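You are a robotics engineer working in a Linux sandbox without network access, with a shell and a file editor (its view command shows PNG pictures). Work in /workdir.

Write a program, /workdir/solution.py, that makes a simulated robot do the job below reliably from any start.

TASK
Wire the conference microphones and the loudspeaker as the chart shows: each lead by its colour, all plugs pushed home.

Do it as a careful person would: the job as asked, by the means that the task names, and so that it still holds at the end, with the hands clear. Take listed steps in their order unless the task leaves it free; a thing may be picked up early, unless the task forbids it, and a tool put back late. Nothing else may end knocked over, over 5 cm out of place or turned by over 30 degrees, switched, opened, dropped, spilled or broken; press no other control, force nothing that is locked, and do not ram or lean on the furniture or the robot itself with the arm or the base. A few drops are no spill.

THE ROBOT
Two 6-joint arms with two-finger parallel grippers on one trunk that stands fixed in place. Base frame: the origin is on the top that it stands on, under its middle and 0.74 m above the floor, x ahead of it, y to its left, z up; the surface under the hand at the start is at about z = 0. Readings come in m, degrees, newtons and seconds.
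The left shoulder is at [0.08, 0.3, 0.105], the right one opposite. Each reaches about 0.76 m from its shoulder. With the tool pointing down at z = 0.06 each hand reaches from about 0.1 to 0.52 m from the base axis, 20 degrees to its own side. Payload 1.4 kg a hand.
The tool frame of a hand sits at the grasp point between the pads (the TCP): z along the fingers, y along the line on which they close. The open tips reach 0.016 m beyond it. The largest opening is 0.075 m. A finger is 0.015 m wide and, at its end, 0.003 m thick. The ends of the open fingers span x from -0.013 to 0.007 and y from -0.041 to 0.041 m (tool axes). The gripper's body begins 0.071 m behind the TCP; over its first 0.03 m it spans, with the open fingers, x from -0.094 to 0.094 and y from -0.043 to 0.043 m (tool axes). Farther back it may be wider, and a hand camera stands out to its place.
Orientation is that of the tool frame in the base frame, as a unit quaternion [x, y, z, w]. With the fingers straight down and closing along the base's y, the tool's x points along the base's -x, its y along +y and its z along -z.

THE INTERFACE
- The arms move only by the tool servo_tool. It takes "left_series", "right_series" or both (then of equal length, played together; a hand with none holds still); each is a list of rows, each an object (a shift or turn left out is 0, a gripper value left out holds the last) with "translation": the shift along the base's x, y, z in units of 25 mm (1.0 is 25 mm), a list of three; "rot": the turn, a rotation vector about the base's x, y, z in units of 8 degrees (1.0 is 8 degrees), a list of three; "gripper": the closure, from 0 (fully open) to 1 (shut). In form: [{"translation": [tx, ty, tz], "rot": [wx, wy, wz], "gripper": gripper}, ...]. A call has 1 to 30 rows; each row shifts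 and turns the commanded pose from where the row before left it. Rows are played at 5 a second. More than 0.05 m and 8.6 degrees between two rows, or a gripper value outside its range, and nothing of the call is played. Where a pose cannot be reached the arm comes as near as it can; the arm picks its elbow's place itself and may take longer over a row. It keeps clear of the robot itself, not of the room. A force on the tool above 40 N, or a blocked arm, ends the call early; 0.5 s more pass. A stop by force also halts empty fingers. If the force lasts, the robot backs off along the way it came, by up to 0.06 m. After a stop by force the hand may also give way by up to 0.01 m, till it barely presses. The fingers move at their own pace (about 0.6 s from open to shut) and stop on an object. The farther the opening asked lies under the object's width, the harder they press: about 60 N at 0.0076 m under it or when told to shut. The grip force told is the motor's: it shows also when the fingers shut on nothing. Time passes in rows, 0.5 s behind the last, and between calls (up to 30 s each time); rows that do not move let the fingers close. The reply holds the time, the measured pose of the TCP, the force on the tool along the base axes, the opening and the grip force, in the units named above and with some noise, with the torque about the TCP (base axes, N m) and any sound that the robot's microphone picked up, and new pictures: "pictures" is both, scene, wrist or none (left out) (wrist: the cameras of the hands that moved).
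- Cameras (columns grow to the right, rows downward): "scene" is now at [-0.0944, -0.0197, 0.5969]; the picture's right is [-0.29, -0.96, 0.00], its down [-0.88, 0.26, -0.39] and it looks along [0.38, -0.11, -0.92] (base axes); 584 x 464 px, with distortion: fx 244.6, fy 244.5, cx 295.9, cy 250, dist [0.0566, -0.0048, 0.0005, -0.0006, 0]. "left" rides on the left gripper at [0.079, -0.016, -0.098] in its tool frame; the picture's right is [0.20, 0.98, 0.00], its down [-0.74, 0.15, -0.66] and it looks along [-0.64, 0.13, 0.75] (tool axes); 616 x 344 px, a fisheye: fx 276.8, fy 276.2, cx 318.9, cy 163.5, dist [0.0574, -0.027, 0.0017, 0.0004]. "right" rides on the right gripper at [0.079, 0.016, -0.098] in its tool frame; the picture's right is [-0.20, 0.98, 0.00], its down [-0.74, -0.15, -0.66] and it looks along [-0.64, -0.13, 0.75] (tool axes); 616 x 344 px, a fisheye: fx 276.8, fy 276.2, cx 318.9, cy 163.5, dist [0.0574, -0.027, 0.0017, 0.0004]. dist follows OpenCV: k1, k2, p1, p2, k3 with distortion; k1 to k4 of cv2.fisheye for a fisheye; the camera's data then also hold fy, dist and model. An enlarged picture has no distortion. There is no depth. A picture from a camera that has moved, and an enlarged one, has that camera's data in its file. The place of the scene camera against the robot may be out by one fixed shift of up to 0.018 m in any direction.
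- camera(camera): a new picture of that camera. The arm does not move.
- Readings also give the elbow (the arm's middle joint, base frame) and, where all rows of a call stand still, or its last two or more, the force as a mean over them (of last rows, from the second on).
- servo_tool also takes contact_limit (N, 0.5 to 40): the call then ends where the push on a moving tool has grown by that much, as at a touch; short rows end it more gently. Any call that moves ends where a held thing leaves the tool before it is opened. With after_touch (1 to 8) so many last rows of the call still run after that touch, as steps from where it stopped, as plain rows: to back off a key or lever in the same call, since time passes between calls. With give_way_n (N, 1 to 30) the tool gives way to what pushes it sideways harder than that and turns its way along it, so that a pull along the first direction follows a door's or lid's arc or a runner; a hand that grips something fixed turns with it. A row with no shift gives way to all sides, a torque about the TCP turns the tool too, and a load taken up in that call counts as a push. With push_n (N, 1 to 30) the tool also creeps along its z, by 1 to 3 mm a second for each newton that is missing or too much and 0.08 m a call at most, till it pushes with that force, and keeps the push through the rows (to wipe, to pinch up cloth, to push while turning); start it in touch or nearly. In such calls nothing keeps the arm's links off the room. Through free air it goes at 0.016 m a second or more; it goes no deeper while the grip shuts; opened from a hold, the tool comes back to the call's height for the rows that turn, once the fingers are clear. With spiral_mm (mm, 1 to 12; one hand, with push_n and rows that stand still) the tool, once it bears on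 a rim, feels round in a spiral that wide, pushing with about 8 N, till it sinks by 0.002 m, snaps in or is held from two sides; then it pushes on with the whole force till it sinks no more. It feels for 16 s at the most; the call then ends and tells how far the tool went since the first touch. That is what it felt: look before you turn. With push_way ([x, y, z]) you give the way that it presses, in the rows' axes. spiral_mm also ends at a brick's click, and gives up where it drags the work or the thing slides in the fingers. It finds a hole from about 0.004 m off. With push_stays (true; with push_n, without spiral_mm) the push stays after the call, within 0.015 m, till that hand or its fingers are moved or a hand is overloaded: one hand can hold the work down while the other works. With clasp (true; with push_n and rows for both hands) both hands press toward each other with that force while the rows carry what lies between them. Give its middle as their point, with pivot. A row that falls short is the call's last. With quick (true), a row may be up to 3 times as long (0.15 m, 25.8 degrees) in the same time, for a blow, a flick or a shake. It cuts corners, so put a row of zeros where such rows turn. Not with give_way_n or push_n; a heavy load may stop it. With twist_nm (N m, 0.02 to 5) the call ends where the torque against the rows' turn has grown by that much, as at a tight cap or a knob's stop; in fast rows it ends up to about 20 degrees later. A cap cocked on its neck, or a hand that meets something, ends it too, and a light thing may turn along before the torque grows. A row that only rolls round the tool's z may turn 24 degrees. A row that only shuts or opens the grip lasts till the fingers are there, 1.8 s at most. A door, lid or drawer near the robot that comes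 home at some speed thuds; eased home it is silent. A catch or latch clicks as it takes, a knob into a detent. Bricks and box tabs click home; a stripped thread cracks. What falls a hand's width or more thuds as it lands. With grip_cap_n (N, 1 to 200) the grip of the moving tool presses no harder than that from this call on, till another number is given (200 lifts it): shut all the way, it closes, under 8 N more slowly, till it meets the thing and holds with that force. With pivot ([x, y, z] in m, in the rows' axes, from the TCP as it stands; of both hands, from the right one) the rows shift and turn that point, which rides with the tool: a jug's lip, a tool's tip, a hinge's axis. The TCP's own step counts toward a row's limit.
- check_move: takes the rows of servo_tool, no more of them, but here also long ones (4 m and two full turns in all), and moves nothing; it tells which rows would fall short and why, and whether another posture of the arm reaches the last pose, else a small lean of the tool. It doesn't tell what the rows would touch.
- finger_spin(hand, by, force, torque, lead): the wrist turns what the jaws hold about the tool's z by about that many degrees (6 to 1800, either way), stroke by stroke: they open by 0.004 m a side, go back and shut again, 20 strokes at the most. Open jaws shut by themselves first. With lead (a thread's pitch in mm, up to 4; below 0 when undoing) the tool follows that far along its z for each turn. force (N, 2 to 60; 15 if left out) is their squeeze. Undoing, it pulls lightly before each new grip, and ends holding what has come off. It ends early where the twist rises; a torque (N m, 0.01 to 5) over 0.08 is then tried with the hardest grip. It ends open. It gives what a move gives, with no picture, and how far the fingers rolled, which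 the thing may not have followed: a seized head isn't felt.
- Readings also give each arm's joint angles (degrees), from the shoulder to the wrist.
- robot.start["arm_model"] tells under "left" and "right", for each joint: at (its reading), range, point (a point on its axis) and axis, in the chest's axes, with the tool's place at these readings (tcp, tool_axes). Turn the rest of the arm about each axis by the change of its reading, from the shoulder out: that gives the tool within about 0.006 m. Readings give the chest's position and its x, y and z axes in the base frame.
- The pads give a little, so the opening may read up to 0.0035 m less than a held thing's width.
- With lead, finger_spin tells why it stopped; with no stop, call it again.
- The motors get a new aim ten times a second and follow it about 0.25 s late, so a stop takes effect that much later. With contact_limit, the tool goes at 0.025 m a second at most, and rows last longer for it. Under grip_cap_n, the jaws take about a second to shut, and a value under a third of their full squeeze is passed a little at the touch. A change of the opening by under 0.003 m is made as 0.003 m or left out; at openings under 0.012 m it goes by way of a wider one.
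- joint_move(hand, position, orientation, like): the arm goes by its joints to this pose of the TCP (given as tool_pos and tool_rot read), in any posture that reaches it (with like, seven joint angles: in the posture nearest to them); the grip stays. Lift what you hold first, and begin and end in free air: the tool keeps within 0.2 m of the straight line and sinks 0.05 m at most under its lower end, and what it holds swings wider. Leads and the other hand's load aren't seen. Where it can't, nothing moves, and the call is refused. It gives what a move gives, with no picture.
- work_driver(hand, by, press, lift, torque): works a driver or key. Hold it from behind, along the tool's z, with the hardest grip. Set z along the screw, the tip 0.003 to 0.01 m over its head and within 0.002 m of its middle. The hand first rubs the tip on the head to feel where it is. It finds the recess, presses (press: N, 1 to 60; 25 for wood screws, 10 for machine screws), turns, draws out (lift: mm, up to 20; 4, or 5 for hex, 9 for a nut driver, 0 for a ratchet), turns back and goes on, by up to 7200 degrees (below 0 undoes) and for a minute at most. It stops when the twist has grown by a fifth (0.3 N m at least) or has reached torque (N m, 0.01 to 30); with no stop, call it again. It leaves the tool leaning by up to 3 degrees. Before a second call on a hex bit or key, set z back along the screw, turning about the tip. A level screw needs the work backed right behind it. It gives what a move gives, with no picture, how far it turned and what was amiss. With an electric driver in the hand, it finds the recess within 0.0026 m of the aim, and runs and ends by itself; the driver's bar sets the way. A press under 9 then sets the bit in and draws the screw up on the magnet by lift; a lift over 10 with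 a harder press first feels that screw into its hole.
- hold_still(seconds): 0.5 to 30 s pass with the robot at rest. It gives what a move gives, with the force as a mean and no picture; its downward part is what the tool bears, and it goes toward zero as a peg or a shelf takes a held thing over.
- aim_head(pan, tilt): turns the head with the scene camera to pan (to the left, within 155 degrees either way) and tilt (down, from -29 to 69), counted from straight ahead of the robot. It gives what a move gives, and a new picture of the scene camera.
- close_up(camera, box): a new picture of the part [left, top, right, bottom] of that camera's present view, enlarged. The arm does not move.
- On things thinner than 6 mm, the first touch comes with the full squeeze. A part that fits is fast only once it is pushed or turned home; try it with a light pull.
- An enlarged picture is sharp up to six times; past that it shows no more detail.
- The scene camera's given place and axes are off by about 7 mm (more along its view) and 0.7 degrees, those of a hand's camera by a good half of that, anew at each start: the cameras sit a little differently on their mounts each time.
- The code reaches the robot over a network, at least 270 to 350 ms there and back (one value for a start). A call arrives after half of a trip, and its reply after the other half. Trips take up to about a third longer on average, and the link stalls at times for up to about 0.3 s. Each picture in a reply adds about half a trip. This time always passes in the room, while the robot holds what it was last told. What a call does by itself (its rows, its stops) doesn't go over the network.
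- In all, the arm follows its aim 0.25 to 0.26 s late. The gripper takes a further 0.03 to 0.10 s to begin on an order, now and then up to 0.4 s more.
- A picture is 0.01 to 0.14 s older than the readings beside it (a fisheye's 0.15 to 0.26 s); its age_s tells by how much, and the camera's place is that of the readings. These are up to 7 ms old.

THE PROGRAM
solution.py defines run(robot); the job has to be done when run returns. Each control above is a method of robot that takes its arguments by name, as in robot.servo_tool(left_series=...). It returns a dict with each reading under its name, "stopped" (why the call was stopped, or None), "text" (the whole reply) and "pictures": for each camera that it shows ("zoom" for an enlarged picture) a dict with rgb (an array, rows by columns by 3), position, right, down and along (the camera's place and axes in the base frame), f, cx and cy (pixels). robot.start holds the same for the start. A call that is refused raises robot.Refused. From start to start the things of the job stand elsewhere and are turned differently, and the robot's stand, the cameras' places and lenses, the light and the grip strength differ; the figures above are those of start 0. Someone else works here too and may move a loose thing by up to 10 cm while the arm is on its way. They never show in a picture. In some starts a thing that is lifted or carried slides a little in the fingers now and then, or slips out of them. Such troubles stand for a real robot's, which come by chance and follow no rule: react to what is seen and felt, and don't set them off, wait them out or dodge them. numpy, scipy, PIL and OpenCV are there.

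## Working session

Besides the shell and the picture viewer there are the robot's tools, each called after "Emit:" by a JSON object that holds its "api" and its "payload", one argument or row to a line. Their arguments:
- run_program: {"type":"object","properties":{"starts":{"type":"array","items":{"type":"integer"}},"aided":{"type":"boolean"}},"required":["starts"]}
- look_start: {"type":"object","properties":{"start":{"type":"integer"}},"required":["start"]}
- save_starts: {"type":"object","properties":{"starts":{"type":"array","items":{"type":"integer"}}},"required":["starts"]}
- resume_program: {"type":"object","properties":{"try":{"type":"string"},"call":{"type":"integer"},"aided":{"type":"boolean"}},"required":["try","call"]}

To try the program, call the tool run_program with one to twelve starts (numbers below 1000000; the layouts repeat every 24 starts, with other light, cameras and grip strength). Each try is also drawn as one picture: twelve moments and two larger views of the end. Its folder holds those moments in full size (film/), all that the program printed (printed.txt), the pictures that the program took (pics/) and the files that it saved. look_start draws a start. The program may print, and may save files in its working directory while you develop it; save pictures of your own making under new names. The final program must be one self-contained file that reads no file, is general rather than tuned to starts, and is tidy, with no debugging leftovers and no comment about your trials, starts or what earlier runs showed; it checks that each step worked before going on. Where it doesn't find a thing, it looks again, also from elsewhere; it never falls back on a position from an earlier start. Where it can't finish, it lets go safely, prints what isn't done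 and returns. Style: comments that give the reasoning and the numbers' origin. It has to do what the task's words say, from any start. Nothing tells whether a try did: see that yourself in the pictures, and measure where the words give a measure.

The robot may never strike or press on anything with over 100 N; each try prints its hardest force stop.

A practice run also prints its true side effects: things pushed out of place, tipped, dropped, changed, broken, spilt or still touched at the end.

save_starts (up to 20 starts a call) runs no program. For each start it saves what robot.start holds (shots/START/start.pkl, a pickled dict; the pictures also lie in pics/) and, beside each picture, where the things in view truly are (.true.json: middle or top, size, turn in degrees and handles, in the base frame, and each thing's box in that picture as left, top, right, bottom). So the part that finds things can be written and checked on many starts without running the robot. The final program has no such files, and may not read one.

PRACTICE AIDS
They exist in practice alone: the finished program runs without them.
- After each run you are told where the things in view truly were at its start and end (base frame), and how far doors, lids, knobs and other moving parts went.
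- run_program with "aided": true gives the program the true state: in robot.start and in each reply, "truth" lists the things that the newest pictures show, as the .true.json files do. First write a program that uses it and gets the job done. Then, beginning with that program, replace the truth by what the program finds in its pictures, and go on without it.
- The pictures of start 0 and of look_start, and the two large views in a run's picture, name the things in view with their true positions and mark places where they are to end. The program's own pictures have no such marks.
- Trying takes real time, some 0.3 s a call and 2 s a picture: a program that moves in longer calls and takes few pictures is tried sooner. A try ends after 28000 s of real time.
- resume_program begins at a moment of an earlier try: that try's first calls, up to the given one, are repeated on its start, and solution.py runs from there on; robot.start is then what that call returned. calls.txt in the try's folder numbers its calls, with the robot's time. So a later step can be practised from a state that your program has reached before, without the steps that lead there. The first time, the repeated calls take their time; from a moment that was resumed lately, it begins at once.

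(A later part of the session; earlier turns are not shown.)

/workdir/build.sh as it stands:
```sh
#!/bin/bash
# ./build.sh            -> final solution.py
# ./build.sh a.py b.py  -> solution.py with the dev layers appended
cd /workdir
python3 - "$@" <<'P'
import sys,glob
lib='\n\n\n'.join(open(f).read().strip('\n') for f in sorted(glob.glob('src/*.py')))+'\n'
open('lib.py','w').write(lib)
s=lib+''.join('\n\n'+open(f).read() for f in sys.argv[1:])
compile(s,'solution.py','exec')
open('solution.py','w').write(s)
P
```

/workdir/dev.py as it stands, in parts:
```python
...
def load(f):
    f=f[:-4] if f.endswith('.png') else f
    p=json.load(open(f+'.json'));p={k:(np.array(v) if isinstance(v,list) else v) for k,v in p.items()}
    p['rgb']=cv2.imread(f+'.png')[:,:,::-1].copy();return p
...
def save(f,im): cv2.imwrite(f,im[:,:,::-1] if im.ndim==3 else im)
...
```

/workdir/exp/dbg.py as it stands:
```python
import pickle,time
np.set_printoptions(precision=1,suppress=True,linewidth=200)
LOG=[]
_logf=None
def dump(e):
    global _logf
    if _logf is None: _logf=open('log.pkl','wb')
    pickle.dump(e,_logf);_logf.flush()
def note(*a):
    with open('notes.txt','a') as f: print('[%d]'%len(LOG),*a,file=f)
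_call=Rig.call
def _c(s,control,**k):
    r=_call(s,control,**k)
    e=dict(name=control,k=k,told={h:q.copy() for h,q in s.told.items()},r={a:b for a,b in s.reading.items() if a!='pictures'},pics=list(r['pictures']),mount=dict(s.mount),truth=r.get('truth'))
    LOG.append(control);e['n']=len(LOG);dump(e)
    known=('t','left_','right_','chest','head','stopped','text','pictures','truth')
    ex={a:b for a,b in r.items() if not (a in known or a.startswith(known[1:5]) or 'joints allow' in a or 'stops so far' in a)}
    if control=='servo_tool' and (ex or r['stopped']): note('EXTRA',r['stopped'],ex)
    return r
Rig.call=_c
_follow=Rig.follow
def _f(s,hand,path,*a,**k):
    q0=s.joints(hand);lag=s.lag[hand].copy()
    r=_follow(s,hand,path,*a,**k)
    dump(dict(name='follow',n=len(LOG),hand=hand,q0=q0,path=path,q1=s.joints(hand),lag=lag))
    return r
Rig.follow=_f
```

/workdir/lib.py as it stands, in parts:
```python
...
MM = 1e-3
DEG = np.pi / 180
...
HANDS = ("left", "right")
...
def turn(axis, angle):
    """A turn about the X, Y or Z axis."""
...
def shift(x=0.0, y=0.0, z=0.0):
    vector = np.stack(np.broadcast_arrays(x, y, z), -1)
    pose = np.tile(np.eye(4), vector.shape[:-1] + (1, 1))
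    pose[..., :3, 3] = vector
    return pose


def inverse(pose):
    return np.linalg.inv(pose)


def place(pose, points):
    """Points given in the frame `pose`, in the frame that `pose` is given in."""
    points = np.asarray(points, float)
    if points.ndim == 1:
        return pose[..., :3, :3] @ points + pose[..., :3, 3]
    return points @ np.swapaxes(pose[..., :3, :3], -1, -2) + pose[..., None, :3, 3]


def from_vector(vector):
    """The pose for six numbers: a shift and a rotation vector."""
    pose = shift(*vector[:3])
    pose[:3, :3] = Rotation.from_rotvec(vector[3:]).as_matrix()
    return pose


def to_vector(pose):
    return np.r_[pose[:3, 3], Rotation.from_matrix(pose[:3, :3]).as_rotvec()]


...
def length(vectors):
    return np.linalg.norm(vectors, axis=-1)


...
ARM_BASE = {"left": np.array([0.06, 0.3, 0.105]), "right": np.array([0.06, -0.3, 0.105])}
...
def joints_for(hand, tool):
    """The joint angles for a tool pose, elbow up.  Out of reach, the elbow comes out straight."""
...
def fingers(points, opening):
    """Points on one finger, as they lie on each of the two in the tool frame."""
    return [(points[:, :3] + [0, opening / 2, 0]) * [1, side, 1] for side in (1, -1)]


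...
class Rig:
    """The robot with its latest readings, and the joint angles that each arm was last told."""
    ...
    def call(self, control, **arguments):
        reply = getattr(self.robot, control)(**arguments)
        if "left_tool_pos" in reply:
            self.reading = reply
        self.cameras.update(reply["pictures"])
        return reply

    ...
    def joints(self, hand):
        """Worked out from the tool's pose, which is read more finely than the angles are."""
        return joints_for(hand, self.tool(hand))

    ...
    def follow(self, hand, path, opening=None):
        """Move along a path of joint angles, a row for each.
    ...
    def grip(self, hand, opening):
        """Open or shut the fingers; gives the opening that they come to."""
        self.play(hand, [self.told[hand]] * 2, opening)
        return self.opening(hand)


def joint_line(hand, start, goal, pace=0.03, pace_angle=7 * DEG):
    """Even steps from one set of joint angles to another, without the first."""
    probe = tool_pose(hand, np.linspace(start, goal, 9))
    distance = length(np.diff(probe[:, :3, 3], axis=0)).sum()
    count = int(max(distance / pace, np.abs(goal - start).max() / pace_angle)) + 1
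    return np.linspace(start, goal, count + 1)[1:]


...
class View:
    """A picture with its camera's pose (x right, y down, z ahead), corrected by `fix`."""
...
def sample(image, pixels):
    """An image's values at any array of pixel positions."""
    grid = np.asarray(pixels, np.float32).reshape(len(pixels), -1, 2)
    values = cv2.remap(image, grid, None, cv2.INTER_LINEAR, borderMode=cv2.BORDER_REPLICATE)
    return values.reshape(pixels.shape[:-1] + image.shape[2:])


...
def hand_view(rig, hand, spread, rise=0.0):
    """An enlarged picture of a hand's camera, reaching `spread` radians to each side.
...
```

View /workdir/v/a.png

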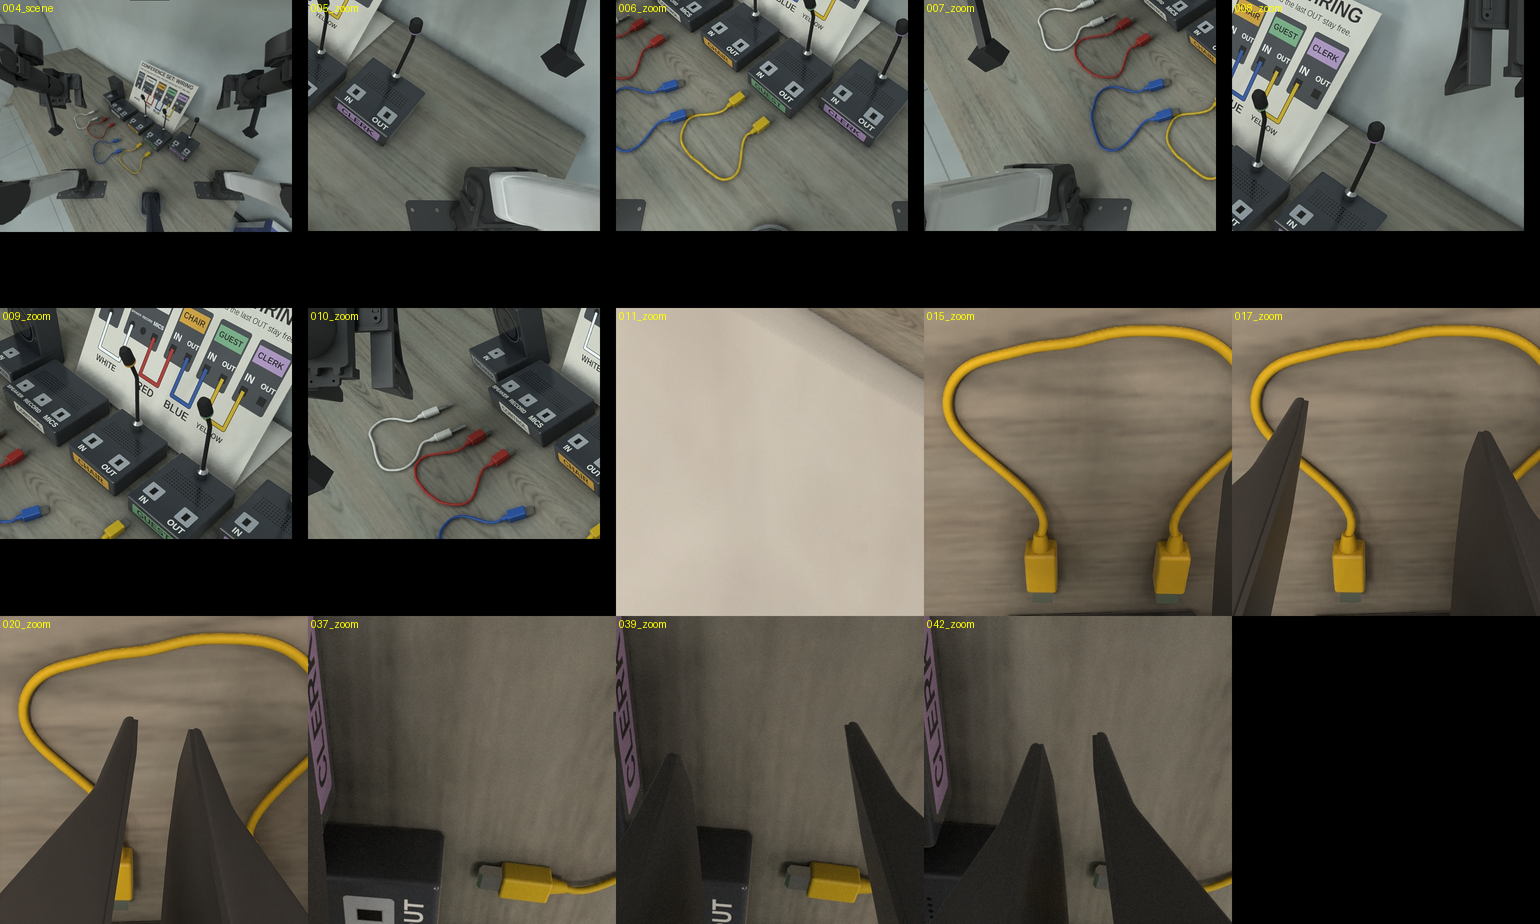

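Emit:
{"api": "run_program", "payload": {
  "starts": [0,3,7,15,17,22,23,11]
}}

```text
start 0: the program ran to its end; ended at 73 s after 44 calls; force stops 0; side effects: none; picture: runs/012_start0/film.png
truly, at the start (base frame, m): white lead middle [0.245, 0.212, 0.003]; white plug middle [0.341, 0.229, 0.008], turned -102.0 degrees; white plug middle [0.327, 0.158, 0.008], turned -102.0 degrees; red lead middle [0.225, 0.022, 0.003]; red plug middle [0.322, 0.015, 0.008], turned -116.0 degrees; red plug middle [0.29, -0.05, 0.008], turned -116.0 degrees; blue lead middle [0.231, -0.159, 0.003]; blue plug middle [0.317, -0.114, 0.008], turned -85.0 degrees; blue plug middle [0.324, -0.186, 0.008], turned -85.0 degrees; yellow lead middle [0.261, -0.361, 0.003]; yellow plug middle [0.335, -0.299, 0.008], turned -72.0 degrees; yellow plug middle [0.357, -0.368, 0.008], turned -72.0 degrees; loudspeaker middle [0.501, 0.245, 0.076], turned -90.0 degrees; guest microphone middle [0.462, -0.241, 0.115], turned -88.0 degrees; clerk microphone middle [0.482, -0.395, 0.115], turned -80.0 degrees; control unit middle [0.455, 0.08, 0.021], turned -93.0 degrees
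truly, at the end (base frame, m): white lead middle [0.245, 0.212, 0.003]; white plug middle [0.341, 0.229, 0.008], turned -102.0 degrees; white plug middle [0.327, 0.158, 0.008], turned -102.0 degrees; red lead middle [0.225, 0.022, 0.003]; red plug middle [0.322, 0.015, 0.008], turned -116.0 degrees; red plug middle [0.29, -0.05, 0.008], turned -116.0 degrees; blue lead middle [0.231, -0.159, 0.003]; blue plug middle [0.317, -0.114, 0.008], turned -85.0 degrees; blue plug middle [0.324, -0.186, 0.008], turned -85.0 degrees; yellow lead middle [0.261, -0.361, 0.003]; yellow plug middle [0.335, -0.299, 0.008], turned -72.0 degrees; yellow plug middle [0.357, -0.368, 0.008], turned -72.0 degrees; guest microphone middle [0.462, -0.241, 0.115], turned -88.0 degrees; loudspeaker middle [0.501, 0.245, 0.076], turned -90.0 degrees; clerk microphone middle [0.482, -0.395, 0.115], turned -80.0 degrees; chair microphone middle [0.463, -0.1, 0.115], turned -90.0 degrees
['stopped', 'text', '8.30 times; it has an f, cx and cy of its own', 'pictures']

start 3: the program ran to its end; ended at 70 s after 44 calls; force stops 0; side effects: none; picture: runs/012_start3/film.png
truly, at the start (base frame, m): white lead middle [0.186, 0.178, 0.003]; white plug middle [0.275, 0.218, 0.008], turned -87.0 degrees; white plug middle [0.278, 0.146, 0.008], turned -87.0 degrees; red lead middle [0.236, 0.019, 0.003]; red plug middle [0.309, 0.082, 0.008], turned -71.0 degrees; red plug middle [0.332, 0.014, 0.008], turned -71.0 degrees; blue lead middle [0.218, -0.132, 0.003]; blue plug middle [0.308, -0.095, 0.008], turned -90.0 degrees; blue plug middle [0.308, -0.167, 0.008], turned -90.0 degrees; yellow lead middle [0.233, -0.309, 0.003]; yellow plug middle [0.327, -0.286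, 0.008], turned -99.0 degrees; yellow plug middle [0.317, -0.358, 0.008], turned -98.0 degrees; loudspeaker middle [0.518, 0.249, 0.076], turned -79.0 degrees; guest microphone middle [0.463, -0.25, 0.115], turned -90.0 degrees; clerk microphone middle [0.46, -0.389, 0.115], turned -88.0 degrees; control unit middle [0.463, 0.08, 0.021], turned -90.0 degrees
truly, at the end (base frame, m): white lead middle [0.186, 0.178, 0.003]; white plug middle [0.275, 0.218, 0.008], turned -87.0 degrees; white plug middle [0.278, 0.146, 0.008], turned -87.0 degrees; red lead middle [0.236, 0.019, 0.003]; red plug middle [0.309, 0.082, 0.008], turned -71.0 degrees; red plug middle [0.332, 0.014, 0.008], turned -71.0 degrees; blue lead middle [0.218, -0.132, 0.003]; blue plug middle [0.308, -0.095, 0.008], turned -90.0 degrees; blue plug middle [0.308, -0.167, 0.008], turned -90.0 degrees; yellow lead middle [0.233, -0.309, 0.003]; yellow plug middle [0.327, -0.286, 0.008], turned -99.0 degrees; yellow plug middle [0.317, -0.358, 0.008], turned -98.0 degrees; guest microphone middle [0.463, -0.25, 0.115], turned -90.0 degrees; loudspeaker middle [0.518, 0.249, 0.076], turned -79.0 degrees; clerk microphone middle [0.46, -0.389, 0.115], turned -88.0 degrees; chair microphone middle [0.461, -0.099, 0.115], turned -90.0 degrees
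['stopped', 'text', '8.30 times; it has an f, cx and cy of its own', 'pictures']

start 7: the program ran to its end; ended at 76 s after 44 calls; force stops 0; side effects: none; picture: runs/012_start7/film.png
truly, at the start (base frame, m): white lead middle [0.164, 0.186, 0.004]; white plug middle [0.248, 0.244, 0.008], turned -75.0 degrees; white plug middle [0.26, 0.161, 0.007], turned -83.0 degrees; red lead middle [0.224, 0.069, 0.005]; red plug middle [0.306, 0.125, 0.008], turned -76.0 degrees; red plug middle [0.317, 0.054, 0.008], turned -77.0 degrees; blue lead middle [0.22, -0.061, 0.004]; blue plug middle [0.317, -0.053, 0.008], turned -105.0 degrees; blue plug middle [0.296, -0.121, 0.008], turned -107.0 degrees; yellow lead middle [0.244, -0.2, 0.003]; yellow plug middle [0.34, -0.21, 0.008], turned -118.0 degrees; yellow plug middle [0.307, -0.273, 0.008], turned -118.0 degrees; loudspeaker middle [0.457, 0.293, 0.076], turned -88.0 degrees; clerk microphone middle [0.487, -0.349, 0.115], turned -98.0 degrees; guest microphone middle [0.456, -0.197, 0.115], turned -87.0 degrees; control unit middle [0.463, 0.13, 0.021], turned -90.0 degrees
truly, at the end (base frame, m): white lead middle [0.164, 0.186, 0.004]; white plug middle [0.248, 0.244, 0.008], turned -75.0 degrees; white plug middle [0.26, 0.161, 0.007], turned -83.0 degrees; red lead middle [0.224, 0.069, 0.005]; red plug middle [0.306, 0.125, 0.008], turned -76.0 degrees; red plug middle [0.317, 0.054, 0.008], turned -77.0 degrees; blue lead middle [0.22, -0.061, 0.004]; blue plug middle [0.317, -0.053, 0.008], turned -105.0 degrees; blue plug middle [0.296, -0.121, 0.008], turned -107.0 degrees; yellow lead middle [0.244, -0.2, 0.003]; yellow plug middle [0.34, -0.21, 0.008], turned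 -118.0 degrees; yellow plug middle [0.307, -0.273, 0.008], turned -118.0 degrees; loudspeaker middle [0.457, 0.293, 0.076], turned -88.0 degrees; guest microphone middle [0.456, -0.197, 0.115], turned -87.0 degrees; clerk microphone middle [0.487, -0.349, 0.115], turned -98.0 degrees; control unit middle [0.463, 0.13, 0.021], turned -90.0 degrees
['stopped', 'text', '8.30 times; it has an f, cx and cy of its own', 'pictures']

start 15: the program ran to its end; ended at 73 s after 44 calls; force stops 0; side effects: none; picture: runs/012_start15/film.png
truly, at the start (base frame, m): white lead middle [0.233, 0.225, 0.003]; white plug middle [0.295, 0.301, 0.008], turned -61.0 degrees; white plug middle [0.33, 0.238, 0.008], turned -61.0 degrees; red lead middle [0.246, 0.132, 0.005]; red plug middle [0.328, 0.184, 0.008], turned -80.0 degrees; red plug middle [0.341, 0.112, 0.008], turned -79.0 degrees; blue lead middle [0.197, -0.117, 0.003]; blue plug middle [0.263, -0.046, 0.008], turned -65.0 degrees; blue plug middle [0.294, -0.111, 0.008], turned -64.0 degrees; yellow lead middle [0.213, -0.348, 0.003]; yellow plug middle [0.264, -0.266, 0.008], turned -54.0 degrees; yellow plug middle [0.306, -0.324, 0.008], turned -54.0 degrees; loudspeaker middle [0.454, 0.297, 0.076], turned -89.0 degrees; clerk microphone middle [0.497, -0.346, 0.115], turned -94.0 degrees; guest microphone middle [0.463, -0.2, 0.115], turned -90.0 degrees; control unit middle [0.456, 0.139, 0.021], turned -88.0 degrees
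truly, at the end (base frame, m): white lead middle [0.233, 0.225, 0.003]; white plug middle [0.295, 0.301, 0.008], turned -61.0 degrees; white plug middle [0.33, 0.238, 0.008], turned -61.0 degrees; red lead middle [0.246, 0.132, 0.005]; red plug middle [0.328, 0.184, 0.008], turned -80.0 degrees; red plug middle [0.341, 0.112, 0.008], turned -79.0 degrees; blue lead middle [0.197, -0.117, 0.003]; blue plug middle [0.263, -0.046, 0.008], turned -65.0 degrees; blue plug middle [0.294, -0.111, 0.008], turned -64.0 degrees; yellow lead middle [0.213, -0.348, 0.003]; yellow plug middle [0.264, -0.266, 0.008], turned -54.0 degrees; yellow plug middle [0.306, -0.324, 0.008], turned -54.0 degrees; loudspeaker middle [0.454, 0.297, 0.076], turned -89.0 degrees; guest microphone middle [0.463, -0.2, 0.115], turned -90.0 degrees; control unit middle [0.456, 0.139, 0.021], turned -88.0 degrees; clerk microphone middle [0.497, -0.346, 0.115], turned -94.0 degrees
['stopped', 'text', '8.30 times; it has an f, cx and cy of its own', 'pictures']

start 17: the program ran to its end; ended at 74 s after 44 calls; force stops 0; side effects: none; picture: runs/012_start17/film.png
truly, at the start (base frame, m): white lead middle [0.19, 0.102, 0.003]; white plug middle [0.258, 0.172, 0.008], turned -65.0 degrees; white plug middle [0.288, 0.107, 0.008], turned -65.0 degrees; red lead middle [0.233, -0.005, 0.003]; red plug middle [0.333, 0.031, 0.008], turned -120.0 degrees; red plug middle [0.296, -0.031, 0.008], turned -120.0 degrees; blue lead middle [0.214, -0.218, 0.003]; blue plug middle [0.26, -0.133, 0.008], turned -50.0 degrees; blue plug middle [0.306, -0.189, 0.008], turned -50.0 degrees; yellow lead middle [0.194, -0.435, 0.003]; yellow plug middle [0.281, -0.392, 0.008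], turned -86.0 degrees; yellow plug middle [0.286, -0.464, 0.008], turned -86.0 degrees; loudspeaker middle [0.466, 0.196, 0.076], turned -81.0 degrees; guest microphone middle [0.449, -0.291, 0.115], turned -87.0 degrees; chair microphone middle [0.463, -0.15, 0.115], turned -90.0 degrees; clerk microphone middle [0.456, -0.449, 0.115], turned -91.0 degrees
truly, at the end (base frame, m): white lead middle [0.19, 0.102, 0.003]; white plug middle [0.258, 0.172, 0.008], turned -65.0 degrees; white plug middle [0.288, 0.107, 0.008], turned -65.0 degrees; red lead middle [0.233, -0.005, 0.003]; red plug middle [0.333, 0.031, 0.008], turned -120.0 degrees; red plug middle [0.296, -0.031, 0.008], turned -120.0 degrees; blue lead middle [0.214, -0.218, 0.003]; blue plug middle [0.26, -0.133, 0.008], turned -50.0 degrees; blue plug middle [0.306, -0.189, 0.008], turned -50.0 degrees; yellow lead middle [0.194, -0.435, 0.003]; yellow plug middle [0.281, -0.392, 0.008], turned -86.0 degrees; yellow plug middle [0.286, -0.464, 0.008], turned -86.0 degrees; loudspeaker middle [0.466, 0.196, 0.076], turned -81.0 degrees; guest microphone middle [0.449, -0.291, 0.115], turned -87.0 degrees; chair microphone middle [0.463, -0.15, 0.115], turned -90.0 degrees; clerk microphone middle [0.456, -0.449, 0.115], turned -91.0 degrees
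['stopped', 'text', '8.30 times; it has an f, cx and cy of its own', 'pictures']

start 22: the program ran to its end; ended at 70 s after 44 calls; force stops 0; side effects: none; picture: runs/012_start22/film.png
truly, at the start (base frame, m): white lead middle [0.222, 0.251, 0.004]; white plug middle [0.318, 0.262, 0.008], turned -105.0 degrees; white plug middle [0.301, 0.188, 0.007], turned -109.0 degrees; red lead middle [0.247, 0.133, 0.003]; red plug middle [0.343, 0.146, 0.008], turned -104.0 degrees; red plug middle [0.326, 0.076, 0.008], turned -104.0 degrees; blue lead middle [0.189, -0.105, 0.003]; blue plug middle [0.283, -0.086, 0.008], turned -100.0 degrees; blue plug middle [0.271, -0.157, 0.008], turned -100.0 degrees; yellow lead middle [0.233, -0.386, 0.003]; yellow plug middle [0.324, -0.354, 0.008], turned -93.0 degrees; yellow plug middle [0.321, -0.426, 0.008], turned -93.0 degrees; loudspeaker middle [0.462, 0.244, 0.076], turned -88.0 degrees; guest microphone middle [0.454, -0.252, 0.115], turned -87.0 degrees; clerk microphone middle [0.463, -0.41, 0.115], turned -90.0 degrees; control unit middle [0.46, 0.082, 0.021], turned -91.0 degrees
truly, at the end (base frame, m): white lead middle [0.222, 0.251, 0.004]; white plug middle [0.318, 0.262, 0.008], turned -105.0 degrees; white plug middle [0.301, 0.188, 0.007], turned -109.0 degrees; red lead middle [0.247, 0.133, 0.003]; red plug middle [0.343, 0.146, 0.008], turned -104.0 degrees; red plug middle [0.326, 0.076, 0.008], turned -104.0 degrees; blue lead middle [0.189, -0.105, 0.003]; blue plug middle [0.283, -0.086, 0.008], turned -100.0 degrees; blue plug middle [0.271, -0.157, 0.008], turned -100.0 degrees; yellow lead middle [0.233, -0.386, 0.003]; yellow plug middle [0.324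, -0.354, 0.008], turned -93.0 degrees; yellow plug middle [0.321, -0.426, 0.008], turned -93.0 degrees; loudspeaker middle [0.462, 0.244, 0.076], turned -88.0 degrees; guest microphone middle [0.454, -0.252, 0.115], turned -87.0 degrees; clerk microphone middle [0.463, -0.41, 0.115], turned -90.0 degrees; chair microphone middle [0.463, -0.1, 0.115], turned -90.0 degrees
['stopped', 'text', '8.30 times; it has an f, cx and cy of its own', 'pictures']

start 23: the program ran to its end; ended at 74 s after 44 calls; force stops 0; side effects: none; picture: runs/012_start23/film.png
truly, at the start (base frame, m): white lead middle [0.479, 0.446, 0.003]; white plug middle [0.537, 0.366, 0.008], turned -165.0 degrees; white plug middle [0.467, 0.348, 0.008], turned -165.0 degrees; red lead middle [0.331, 0.301, 0.003]; red plug middle [0.422, 0.269, 0.008], turned -131.0 degrees; red plug middle [0.375, 0.215, 0.008], turned -131.0 degrees; blue lead middle [0.2, 0.129, 0.003]; blue plug middle [0.291, 0.096, 0.008], turned -131.0 degrees; blue plug middle [0.243, 0.042, 0.008], turned -131.0 degrees; yellow lead middle [0.086, 0.016, 0.003]; yellow plug middle [0.183, 0.014, 0.008], turned -113.0 degrees; yellow plug middle [0.154, -0.052, 0.008], turned -113.0 degrees; clerk microphone middle [0.232, -0.159, 0.115], turned -144.0 degrees; control unit middle [0.561, 0.189, 0.021], turned -135.0 degrees; guest microphone middle [0.325, -0.041, 0.115], turned -131.0 degrees; chair microphone middle [0.433, 0.062, 0.115], turned -135.0 degrees
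truly, at the end (base frame, m): white lead middle [0.479, 0.446, 0.003]; white plug middle [0.537, 0.366, 0.008], turned -165.0 degrees; white plug middle [0.467, 0.348, 0.008], turned -165.0 degrees; red lead middle [0.331, 0.301, 0.003]; red plug middle [0.422, 0.269, 0.008], turned -131.0 degrees; red plug middle [0.375, 0.215, 0.008], turned -131.0 degrees; blue lead middle [0.2, 0.129, 0.003]; blue plug middle [0.291, 0.096, 0.008], turned -131.0 degrees; blue plug middle [0.243, 0.042, 0.008], turned -131.0 degrees; yellow lead middle [0.086, 0.016, 0.003]; yellow plug middle [0.183, 0.014, 0.008], turned -113.0 degrees; yellow plug middle [0.154, -0.052, 0.008], turned -113.0 degrees; clerk microphone middle [0.232, -0.159, 0.115], turned -144.0 degrees; guest microphone middle [0.325, -0.041, 0.115], turned -131.0 degrees; chair microphone middle [0.433, 0.062, 0.115], turned -135.0 degrees; control unit middle [0.561, 0.189, 0.021], turned -135.0 degrees
['stopped', 'text', '8.30 times; it has an f, cx and cy of its own', 'pictures']

start 11: the program ran to its end; ended at 71 s after 44 calls; force stops 0; side effects: none; picture: runs/012_start11/film.png
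truly, at the start (base frame, m): white lead middle [0.212, 0.288, 0.003]; white plug middle [0.31, 0.291, 0.008], turned -110.0 degrees; white plug middle [0.286, 0.223, 0.008], turned -110.0 degrees; red lead middle [0.248, 0.089, 0.003]; red plug middle [0.325, 0.148, 0.008], turned -75.0 degrees; red plug middle [0.345, 0.078, 0.008], turned -75.0 degrees; blue lead middle [0.202, -0.152, 0.005]; blue plug middle [0.287, -0.108, 0.008], turned -85.0 degrees; blue plug middle [0.295, -0.179, 0.008], turned -85.0 degrees; yellow lead middle [0.209, -0.276, 0.003]; yellow plug middle [0.305, -0.288, 0.008], turned -117.0 degrees; yellow plug middle [0.273, -0.343, 0.008], turned -116.0 degrees; loudspeaker middle [0.471, 0.304, 0.076], turned -81.0 degrees; clerk microphone middle [0.479, -0.362, 0.115], turned -116.0 degrees; guest microphone middle [0.463, -0.2, 0.115], turned -90.0 degrees; control unit middle [0.456, 0.129, 0.021], turned -88.0 degrees
truly, at the end (base frame, m): white lead middle [0.212, 0.288, 0.003]; white plug middle [0.31, 0.291, 0.008], turned -110.0 degrees; white plug middle [0.286, 0.223, 0.008], turned -110.0 degrees; red lead middle [0.248, 0.089, 0.003]; red plug middle [0.325, 0.148, 0.008], turned -75.0 degrees; red plug middle [0.345, 0.078, 0.008], turned -75.0 degrees; blue lead middle [0.202, -0.152, 0.005]; blue plug middle [0.287, -0.108, 0.008], turned -85.0 degrees; blue plug middle [0.295, -0.179, 0.008], turned -85.0 degrees; yellow lead middle [0.209, -0.276, 0.003]; yellow plug middle [0.305, -0.288, 0.008], turned -117.0 degrees; yellow plug middle [0.273, -0.343, 0.008], turned -116.0 degrees; loudspeaker middle [0.471, 0.304, 0.076], turned -81.0 degrees; guest microphone middle [0.463, -0.2, 0.115], turned -90.0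 degrees; clerk microphone middle [0.479, -0.362, 0.115], turned -116.0 degrees; control unit middle [0.456, 0.129, 0.021], turned -88.0 degrees
['stopped', 'text', '8.30 times; it has an f, cx and cy of its own', 'pictures']
```

```bash
cd /workdir; cat >> dev.py <<'E'
import pickle,os
def readlog(d):
    out=[]
    with open(d+'/log.pkl','rb') as f:
        while True:
            try: out.append(pickle.load(f))
            except EOFError: break
    zs=sorted(glob.glob(d+'/pics/*_zoom.png'),key=lambda f:int(os.path.basename(f).split('_')[0]))
    es=[e for e in out if e['name']=='close_up']
    for e,z in zip(es,zs[len(zs)-len(es):] if len(zs)>=len(es) else zs): e['file']=z
    return out
def toolof(e,h):
    from scipy.spatial.transform import Rotation
    T=np.eye(4);T[:3,3]=e['r'][h+'_tool_pos'];T[:3,:3]=Rotation.from_quat(e['r'][h+'_tool_rot']).as_matrix();return T
def tile(ims,cols,out=None,scale=1):
    ims=[np.clip(i if i.ndim==3 else np.dstack([i]*3),0,255).astype(np.uint8) for i in ims]
    if scale!=1: ims=[cv2.resize(i,None,fx=scale,fy=scale,interpolation=cv2.INTER_AREA if scale<1 else cv2.INTER_CUBIC) for i in ims]
    h=max(i.shape[0] for i in ims)+2;w=max(i.shape[1] for i in ims)+2
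    W=np.zeros((h*((len(ims)+cols-1)//cols),w*cols,3),np.uint8)
    for k,i in enumerate(ims): W[k//cols*h:k//cols*h+i.shape[0],k%cols*w:k%cols*w+i.shape[1]]=i
    if out: save(out,W)
    return W
np.set_printoptions(precision=1,suppress=True,linewidth=200)
E
python3 - <<'E'
from dev import *
from lib import *
ims=[]
for d in sorted(glob.glob('runs/01[12]_*')):
    L=[e for e in readlog(d) if e['name']=='close_up'][7:]
    for k in (1,4):
        v=View(load(L[k]['file']));ims.append(v.rgb[120:400])
        h=L[k]['k']['camera']
        #print(d,h,to_vector(inverse(toolof(L[k],h))@v.pose)*[1e3,1e3,1e3,57.3,57.3,57.3],v.focus,L[k]['r'][h+'_opening'],L[k+1]['r'][h+'_opening'])
tile(ims,4,'v/a.png',.6)
E
```

```text
(no output)
```

View /workdir/v/a.png

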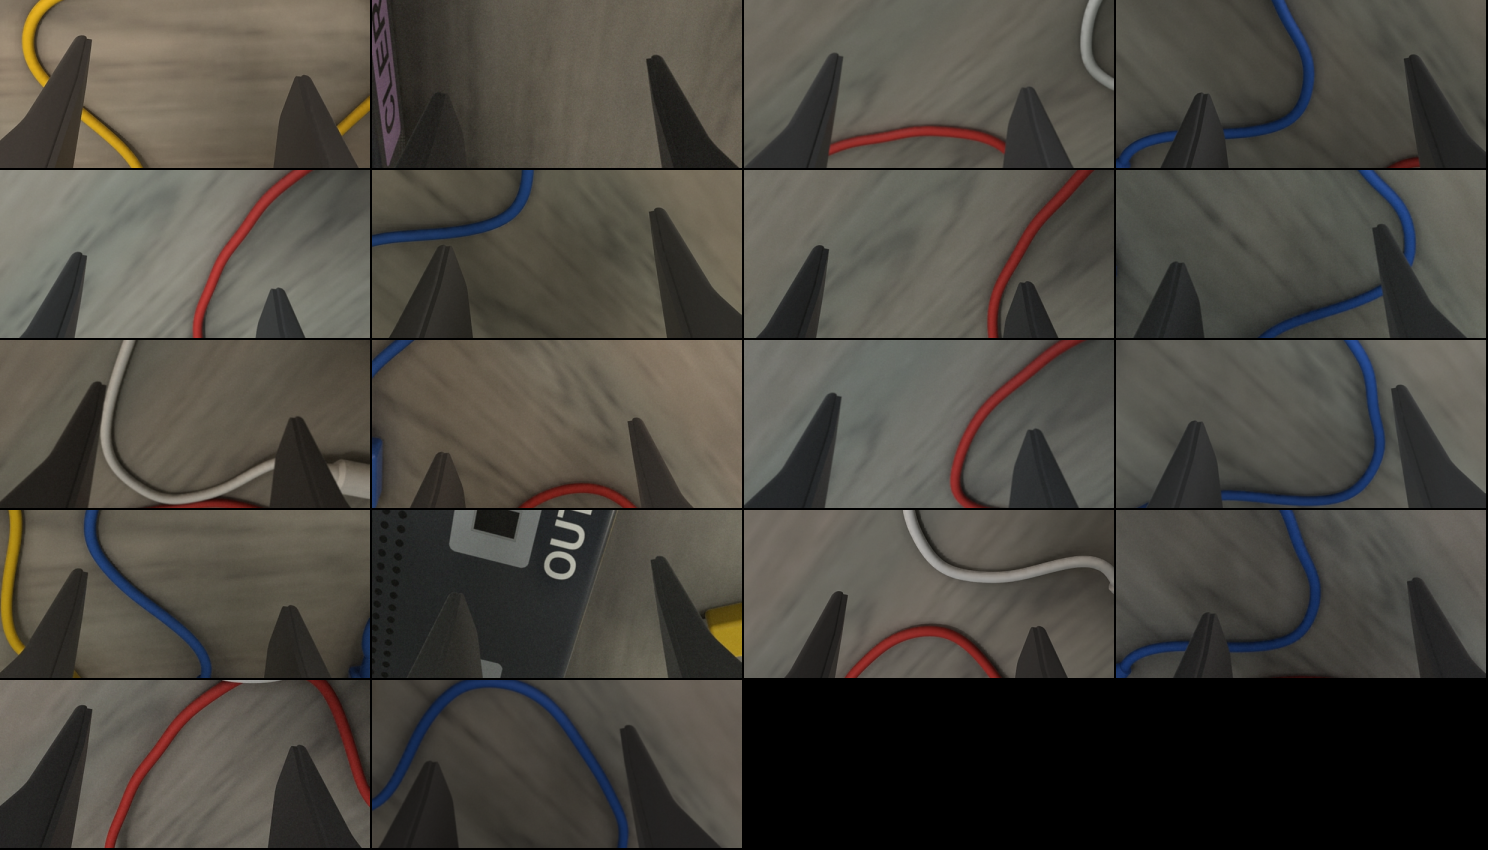

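```bash
cd /workdir; cat >> src/30_view.py <<'E'


FINGERTIP = np.array([[1.0, 0.6, 16.0]]) * MM  # the point of a finger that its camera sees foremost


def fingertip_pixels(view, backdrop):
    """The two fingertips, as what has come dark into the view since `backdrop`; right one first."""
    ratio = cv2.GaussianBlur((view.rgb.sum(2) + 9) / (backdrop.rgb.sum(2) + 9), (0, 0), 1.0)
    ratio /= np.median(ratio[:len(ratio) // 4])  # no finger comes here: it shows the exposure
    labels, _ = ndimage.label(ndimage.binary_opening(ratio < 0.75, iterations=2))
    sizes = np.bincount(labels.ravel())[1:]
    tips = []
    for label in np.argsort(-sizes)[:2] + 1:
        rows, columns = np.nonzero(labels == label)
        width = np.sum(rows == rows.min() + 30)  # some 2.5 mm down, a tip is 2 to 3 mm wide
        if len(rows) > 5000 and rows.min() > 0 and 12 < width < 60:
            tips.append((columns[rows < rows.min() + 8].mean(), rows.min()))
    return np.array(sorted(tips, reverse=True)) if len(tips) == 2 else None


def fit_mount(sightings):
    """The hand camera's error that explains where the fingertips were seen at some openings."""
    def misfit(vector):
        unfix = inverse(from_vector(vector))
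        pixels = [view.pixels(place(tool @ unfix, np.vstack(fingers(FINGERTIP, opening)))) - tips
                  for view, tool, opening, tips in sightings]
        # The robot's description puts the error at some 4 mm and 0.4 degrees.
        return np.r_[np.ravel(pixels), vector[:3] / (4 * MM), vector[3:] / (0.4 * DEG)]

    result = least_squares(misfit, np.zeros(6), x_scale=MM)
    return from_vector(result.x) if np.abs(result.fun).max() < 5 else None
E
./build.sh; python3 - <<'E'
from dev import *
from lib import *
import lib
ls=lib.least_squares
def l2(*a,**k):
    r=ls(*a,**k);print(r.x*[1e3,1e3,1e3,57,57,57],r.fun[:8]);A.append(r.x);return r
lib.least_squares=l2;A=[]
for d in sorted(glob.glob('runs/01[12]_*')):
    L=[e for e in readlog(d) if e['name']=='close_up'][7:]
    for k in (0,3):
        h=L[k]['k']['camera'];V=[View(load(e['file'])) for e in L[k:k+3]]
        S=[(v,toolof(e,h),e['r'][h+'_opening'],fingertip_pixels(v,V[0])) for v,e in zip(V[1:],L[k+1:k+3])]
        print(d,h,S[0][2],S[1][2],end=' ')
        if any(s[3] is None for s in S): print('none');continue
        fit_mount(S)
print(np.median(A,0)*1e3,np.std(A,0)*1e3)
E
cat > t5.py <<'E'
from dev import *
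from lib import *
def mosaic(views,z,res=.001):
    x,y=np.meshgrid(np.arange(.8,.08,-res),np.arange(.58,-.58,-res),indexing='ij')
    P=np.stack([x,y,0*x+z],-1);im=np.zeros(P.shape,np.float32);best=np.full(x.shape,1.)
    for v in views:
        px=v.pixels(P);d=np.abs(px/v.size*2-1).max(-1);m=d<best
        im[m]=sample(v.rgb,px)[m];best[m]=d[m]
    return im
tile([mosaic([View(load(e['file'])) for e in readlog(d) if e['name']=='close_up'][:6],.042) for d in ('runs/012_start22','runs/012_start23','runs/012_start17','runs/012_start0')],2,'v/a.png',.65)
E
python3 t5.py
```

```text
runs/011_start20 left 0.04 0.012 none
runs/011_start20 right 0.04 0.012 none
runs/012_start0 left 0.04 0.012 none
runs/012_start0 right 0.04 0.012 none
runs/012_start11 left 0.0399 0.0122 none
runs/012_start11 right 0.0399 0.0122 [-14.5  -1.4   9.4   0.1  -0.   -0.3] [ 1.1 -0.7 -0.7  0.2 -4.2  1.2  3.7 -0.7]
runs/012_start15 left 0.04 0.0119 none
runs/012_start15 right 0.04 0.0119 none
runs/012_start17 left 0.04 0.012 none
runs/012_start17 right 0.04 0.012 none
runs/012_start22 left 0.04 0.0119 none
runs/012_start22 right 0.04 0.0119 none
runs/012_start23 left 0.0399 0.012 [-10.9   2.7  12.3  -0.4  -0.    1. ] [  0.5   4.7  -5.5  10.8  -8.5   5.1  13.5 -20.6]
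runs/012_start23 right 0.0399 0.012 none
runs/012_start3 left 0.04 0.0119 [ -1.2   0.6  12.9  10.9  -0.  -14.1] [ 13.  -36.9  -3.5  -7.7  -3.8  15.1  -5.3  28.7]
runs/012_start3 right 0.04 0.0119 none
runs/012_start7 left 0.04 0.012 [-17.1   1.3   9.5   0.2  -0.   -0.1] [ 1.   0.3 -1.7  0.3 -4.9 -1.1  5.6  0.6]
runs/012_start7 right 0.04 0.012 none
[-12.7   0.9  10.9   2.2  -0.7  -3.6] [  6.    1.5   1.6  82.9   0.3 109.1]
```

View /workdir/v/a.png

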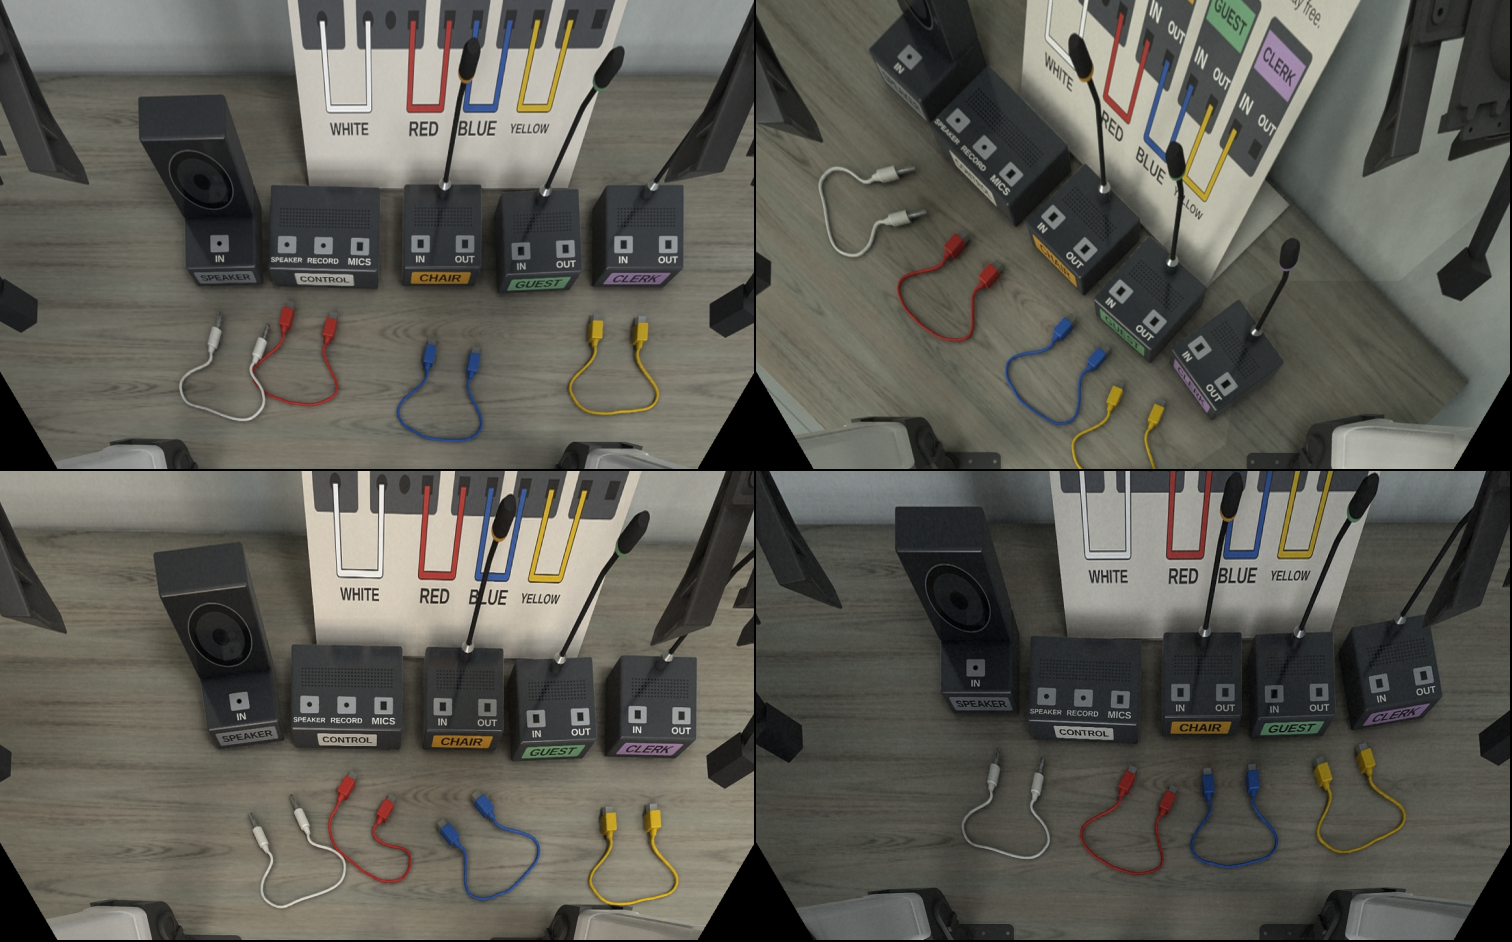

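```bash
cd /workdir; python3 - <<'E'
from dev import *
from lib import *
ims=[]
for d in sorted(glob.glob('runs/01[12]_*'))[:6]:
    L=[e for e in readlog(d) if e['name']=='close_up'][7:]
    for k in (0,3):
        h=L[k]['k']['camera'];V=[View(load(e['file'])) for e in L[k:k+3]]
        for view in V[1:]:
            ratio = cv2.GaussianBlur((view.rgb.sum(2) + 9) / (V[0].rgb.sum(2) + 9), (0, 0), 1.0)
            ratio /= np.median(ratio[:len(ratio) // 4]);ims.append(ratio*180)
tile(ims,8,'v/a.png',.28)
E
```

```text
(no output)
```

View /workdir/v/a.png

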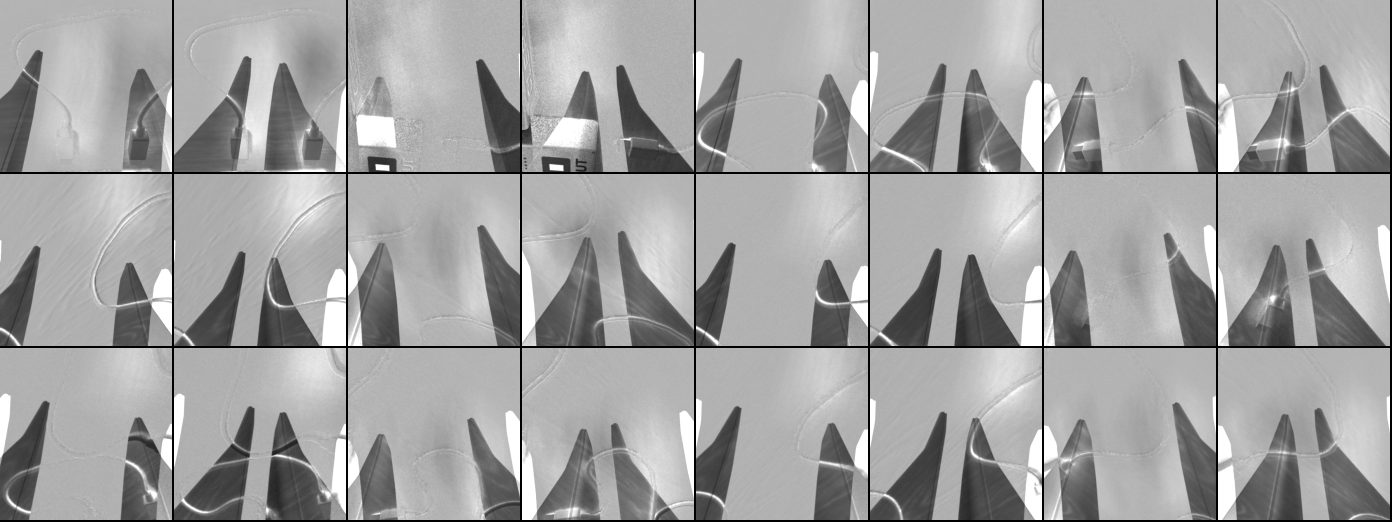

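```bash
cd /workdir; cat > exp/e6.py <<'E'
def run(robot):
    rig=Rig(robot)
    for h in HANDS:
        T=rig.tool(h);q=rig.joints(h);path=[]
        base=shift(*ARM_BASE[h][:2])@turn(Z,q[0]);r=length(T[:2,3]-ARM_BASE[h][:2])
        for rr,z,p in ((r,min(T[2,3]+.06,.3),12),(r,.3,40),(.25,.38,75)):
            g=joints_for(h,base@shift(rr,0,z)@turn(Y,np.pi-p*DEG));path+=list(joint_line(h,q,g));q=g
        rig.follow(h,np.array(path))
        for o in (.075,.04,.012):
            rig.grip(h,o);hand_view(rig,h,.27,.07)
    r=rig.call('aim_head',pan=0,tilt=50)
E
./build.sh exp/dbg.py exp/e6.py; python3 - <<'E'
from dev import *
from lib import *
for d in sorted(glob.glob('runs/01[12]_*'))[:4]:
    L=[e for e in readlog(d) if e['name']=='close_up'][7:]
    for k in (1,4):
        v=View(load(L[k]['file']));h=L[k]['k']['camera']
        print(d,h,to_vector(inverse(toolof(L[k],h))@v.pose)*[1e3,1e3,1e3,57.3,57.3,57.3],v.focus,v.centre,np.array(L[k]['k']['box']))
E
```

```text
runs/011_start20 left [ 78.4 -16.  -98.3 -34.4 -27.9  74.6] 1079.4 [307.8 390.2] [244.2  69.4 393.6 218.9]
runs/011_start20 right [ 78.2  15.9 -97.5 -29.4 -36.2  96.8] 1079.4 [307.8 390.2] [244.2  69.4 393.6 218.9]
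runs/012_start0 left [ 79.1 -15.9 -98.1 -34.3 -28.   74.7] 1079.4 [307.8 390.2] [244.2  69.4 393.6 218.9]
runs/012_start0 right [ 78.5  16.8 -97.9 -29.5 -36.3  96.9] 1079.4 [307.8 390.2] [244.2  69.4 393.6 218.9]
runs/012_start11 left [ 78.4 -15.9 -98.2 -34.4 -27.9  74.7] 1079.4 [307.8 390.2] [244.2  69.4 393.6 218.9]
runs/012_start11 right [ 78.6  15.9 -97.7 -29.6 -36.3  96.8] 1079.4 [307.8 390.2] [244.2  69.4 393.6 218.9]
runs/012_start15 left [ 78.5 -16.  -98.2 -34.4 -27.9  74.8] 1079.4 [307.8 390.2] [244.2  69.4 393.6 218.9]
runs/012_start15 right [ 78.1  16.5 -97.4 -29.4 -36.4  96.9] 1079.4 [307.8 390.2] [244.2  69.4 393.6 218.9]
```

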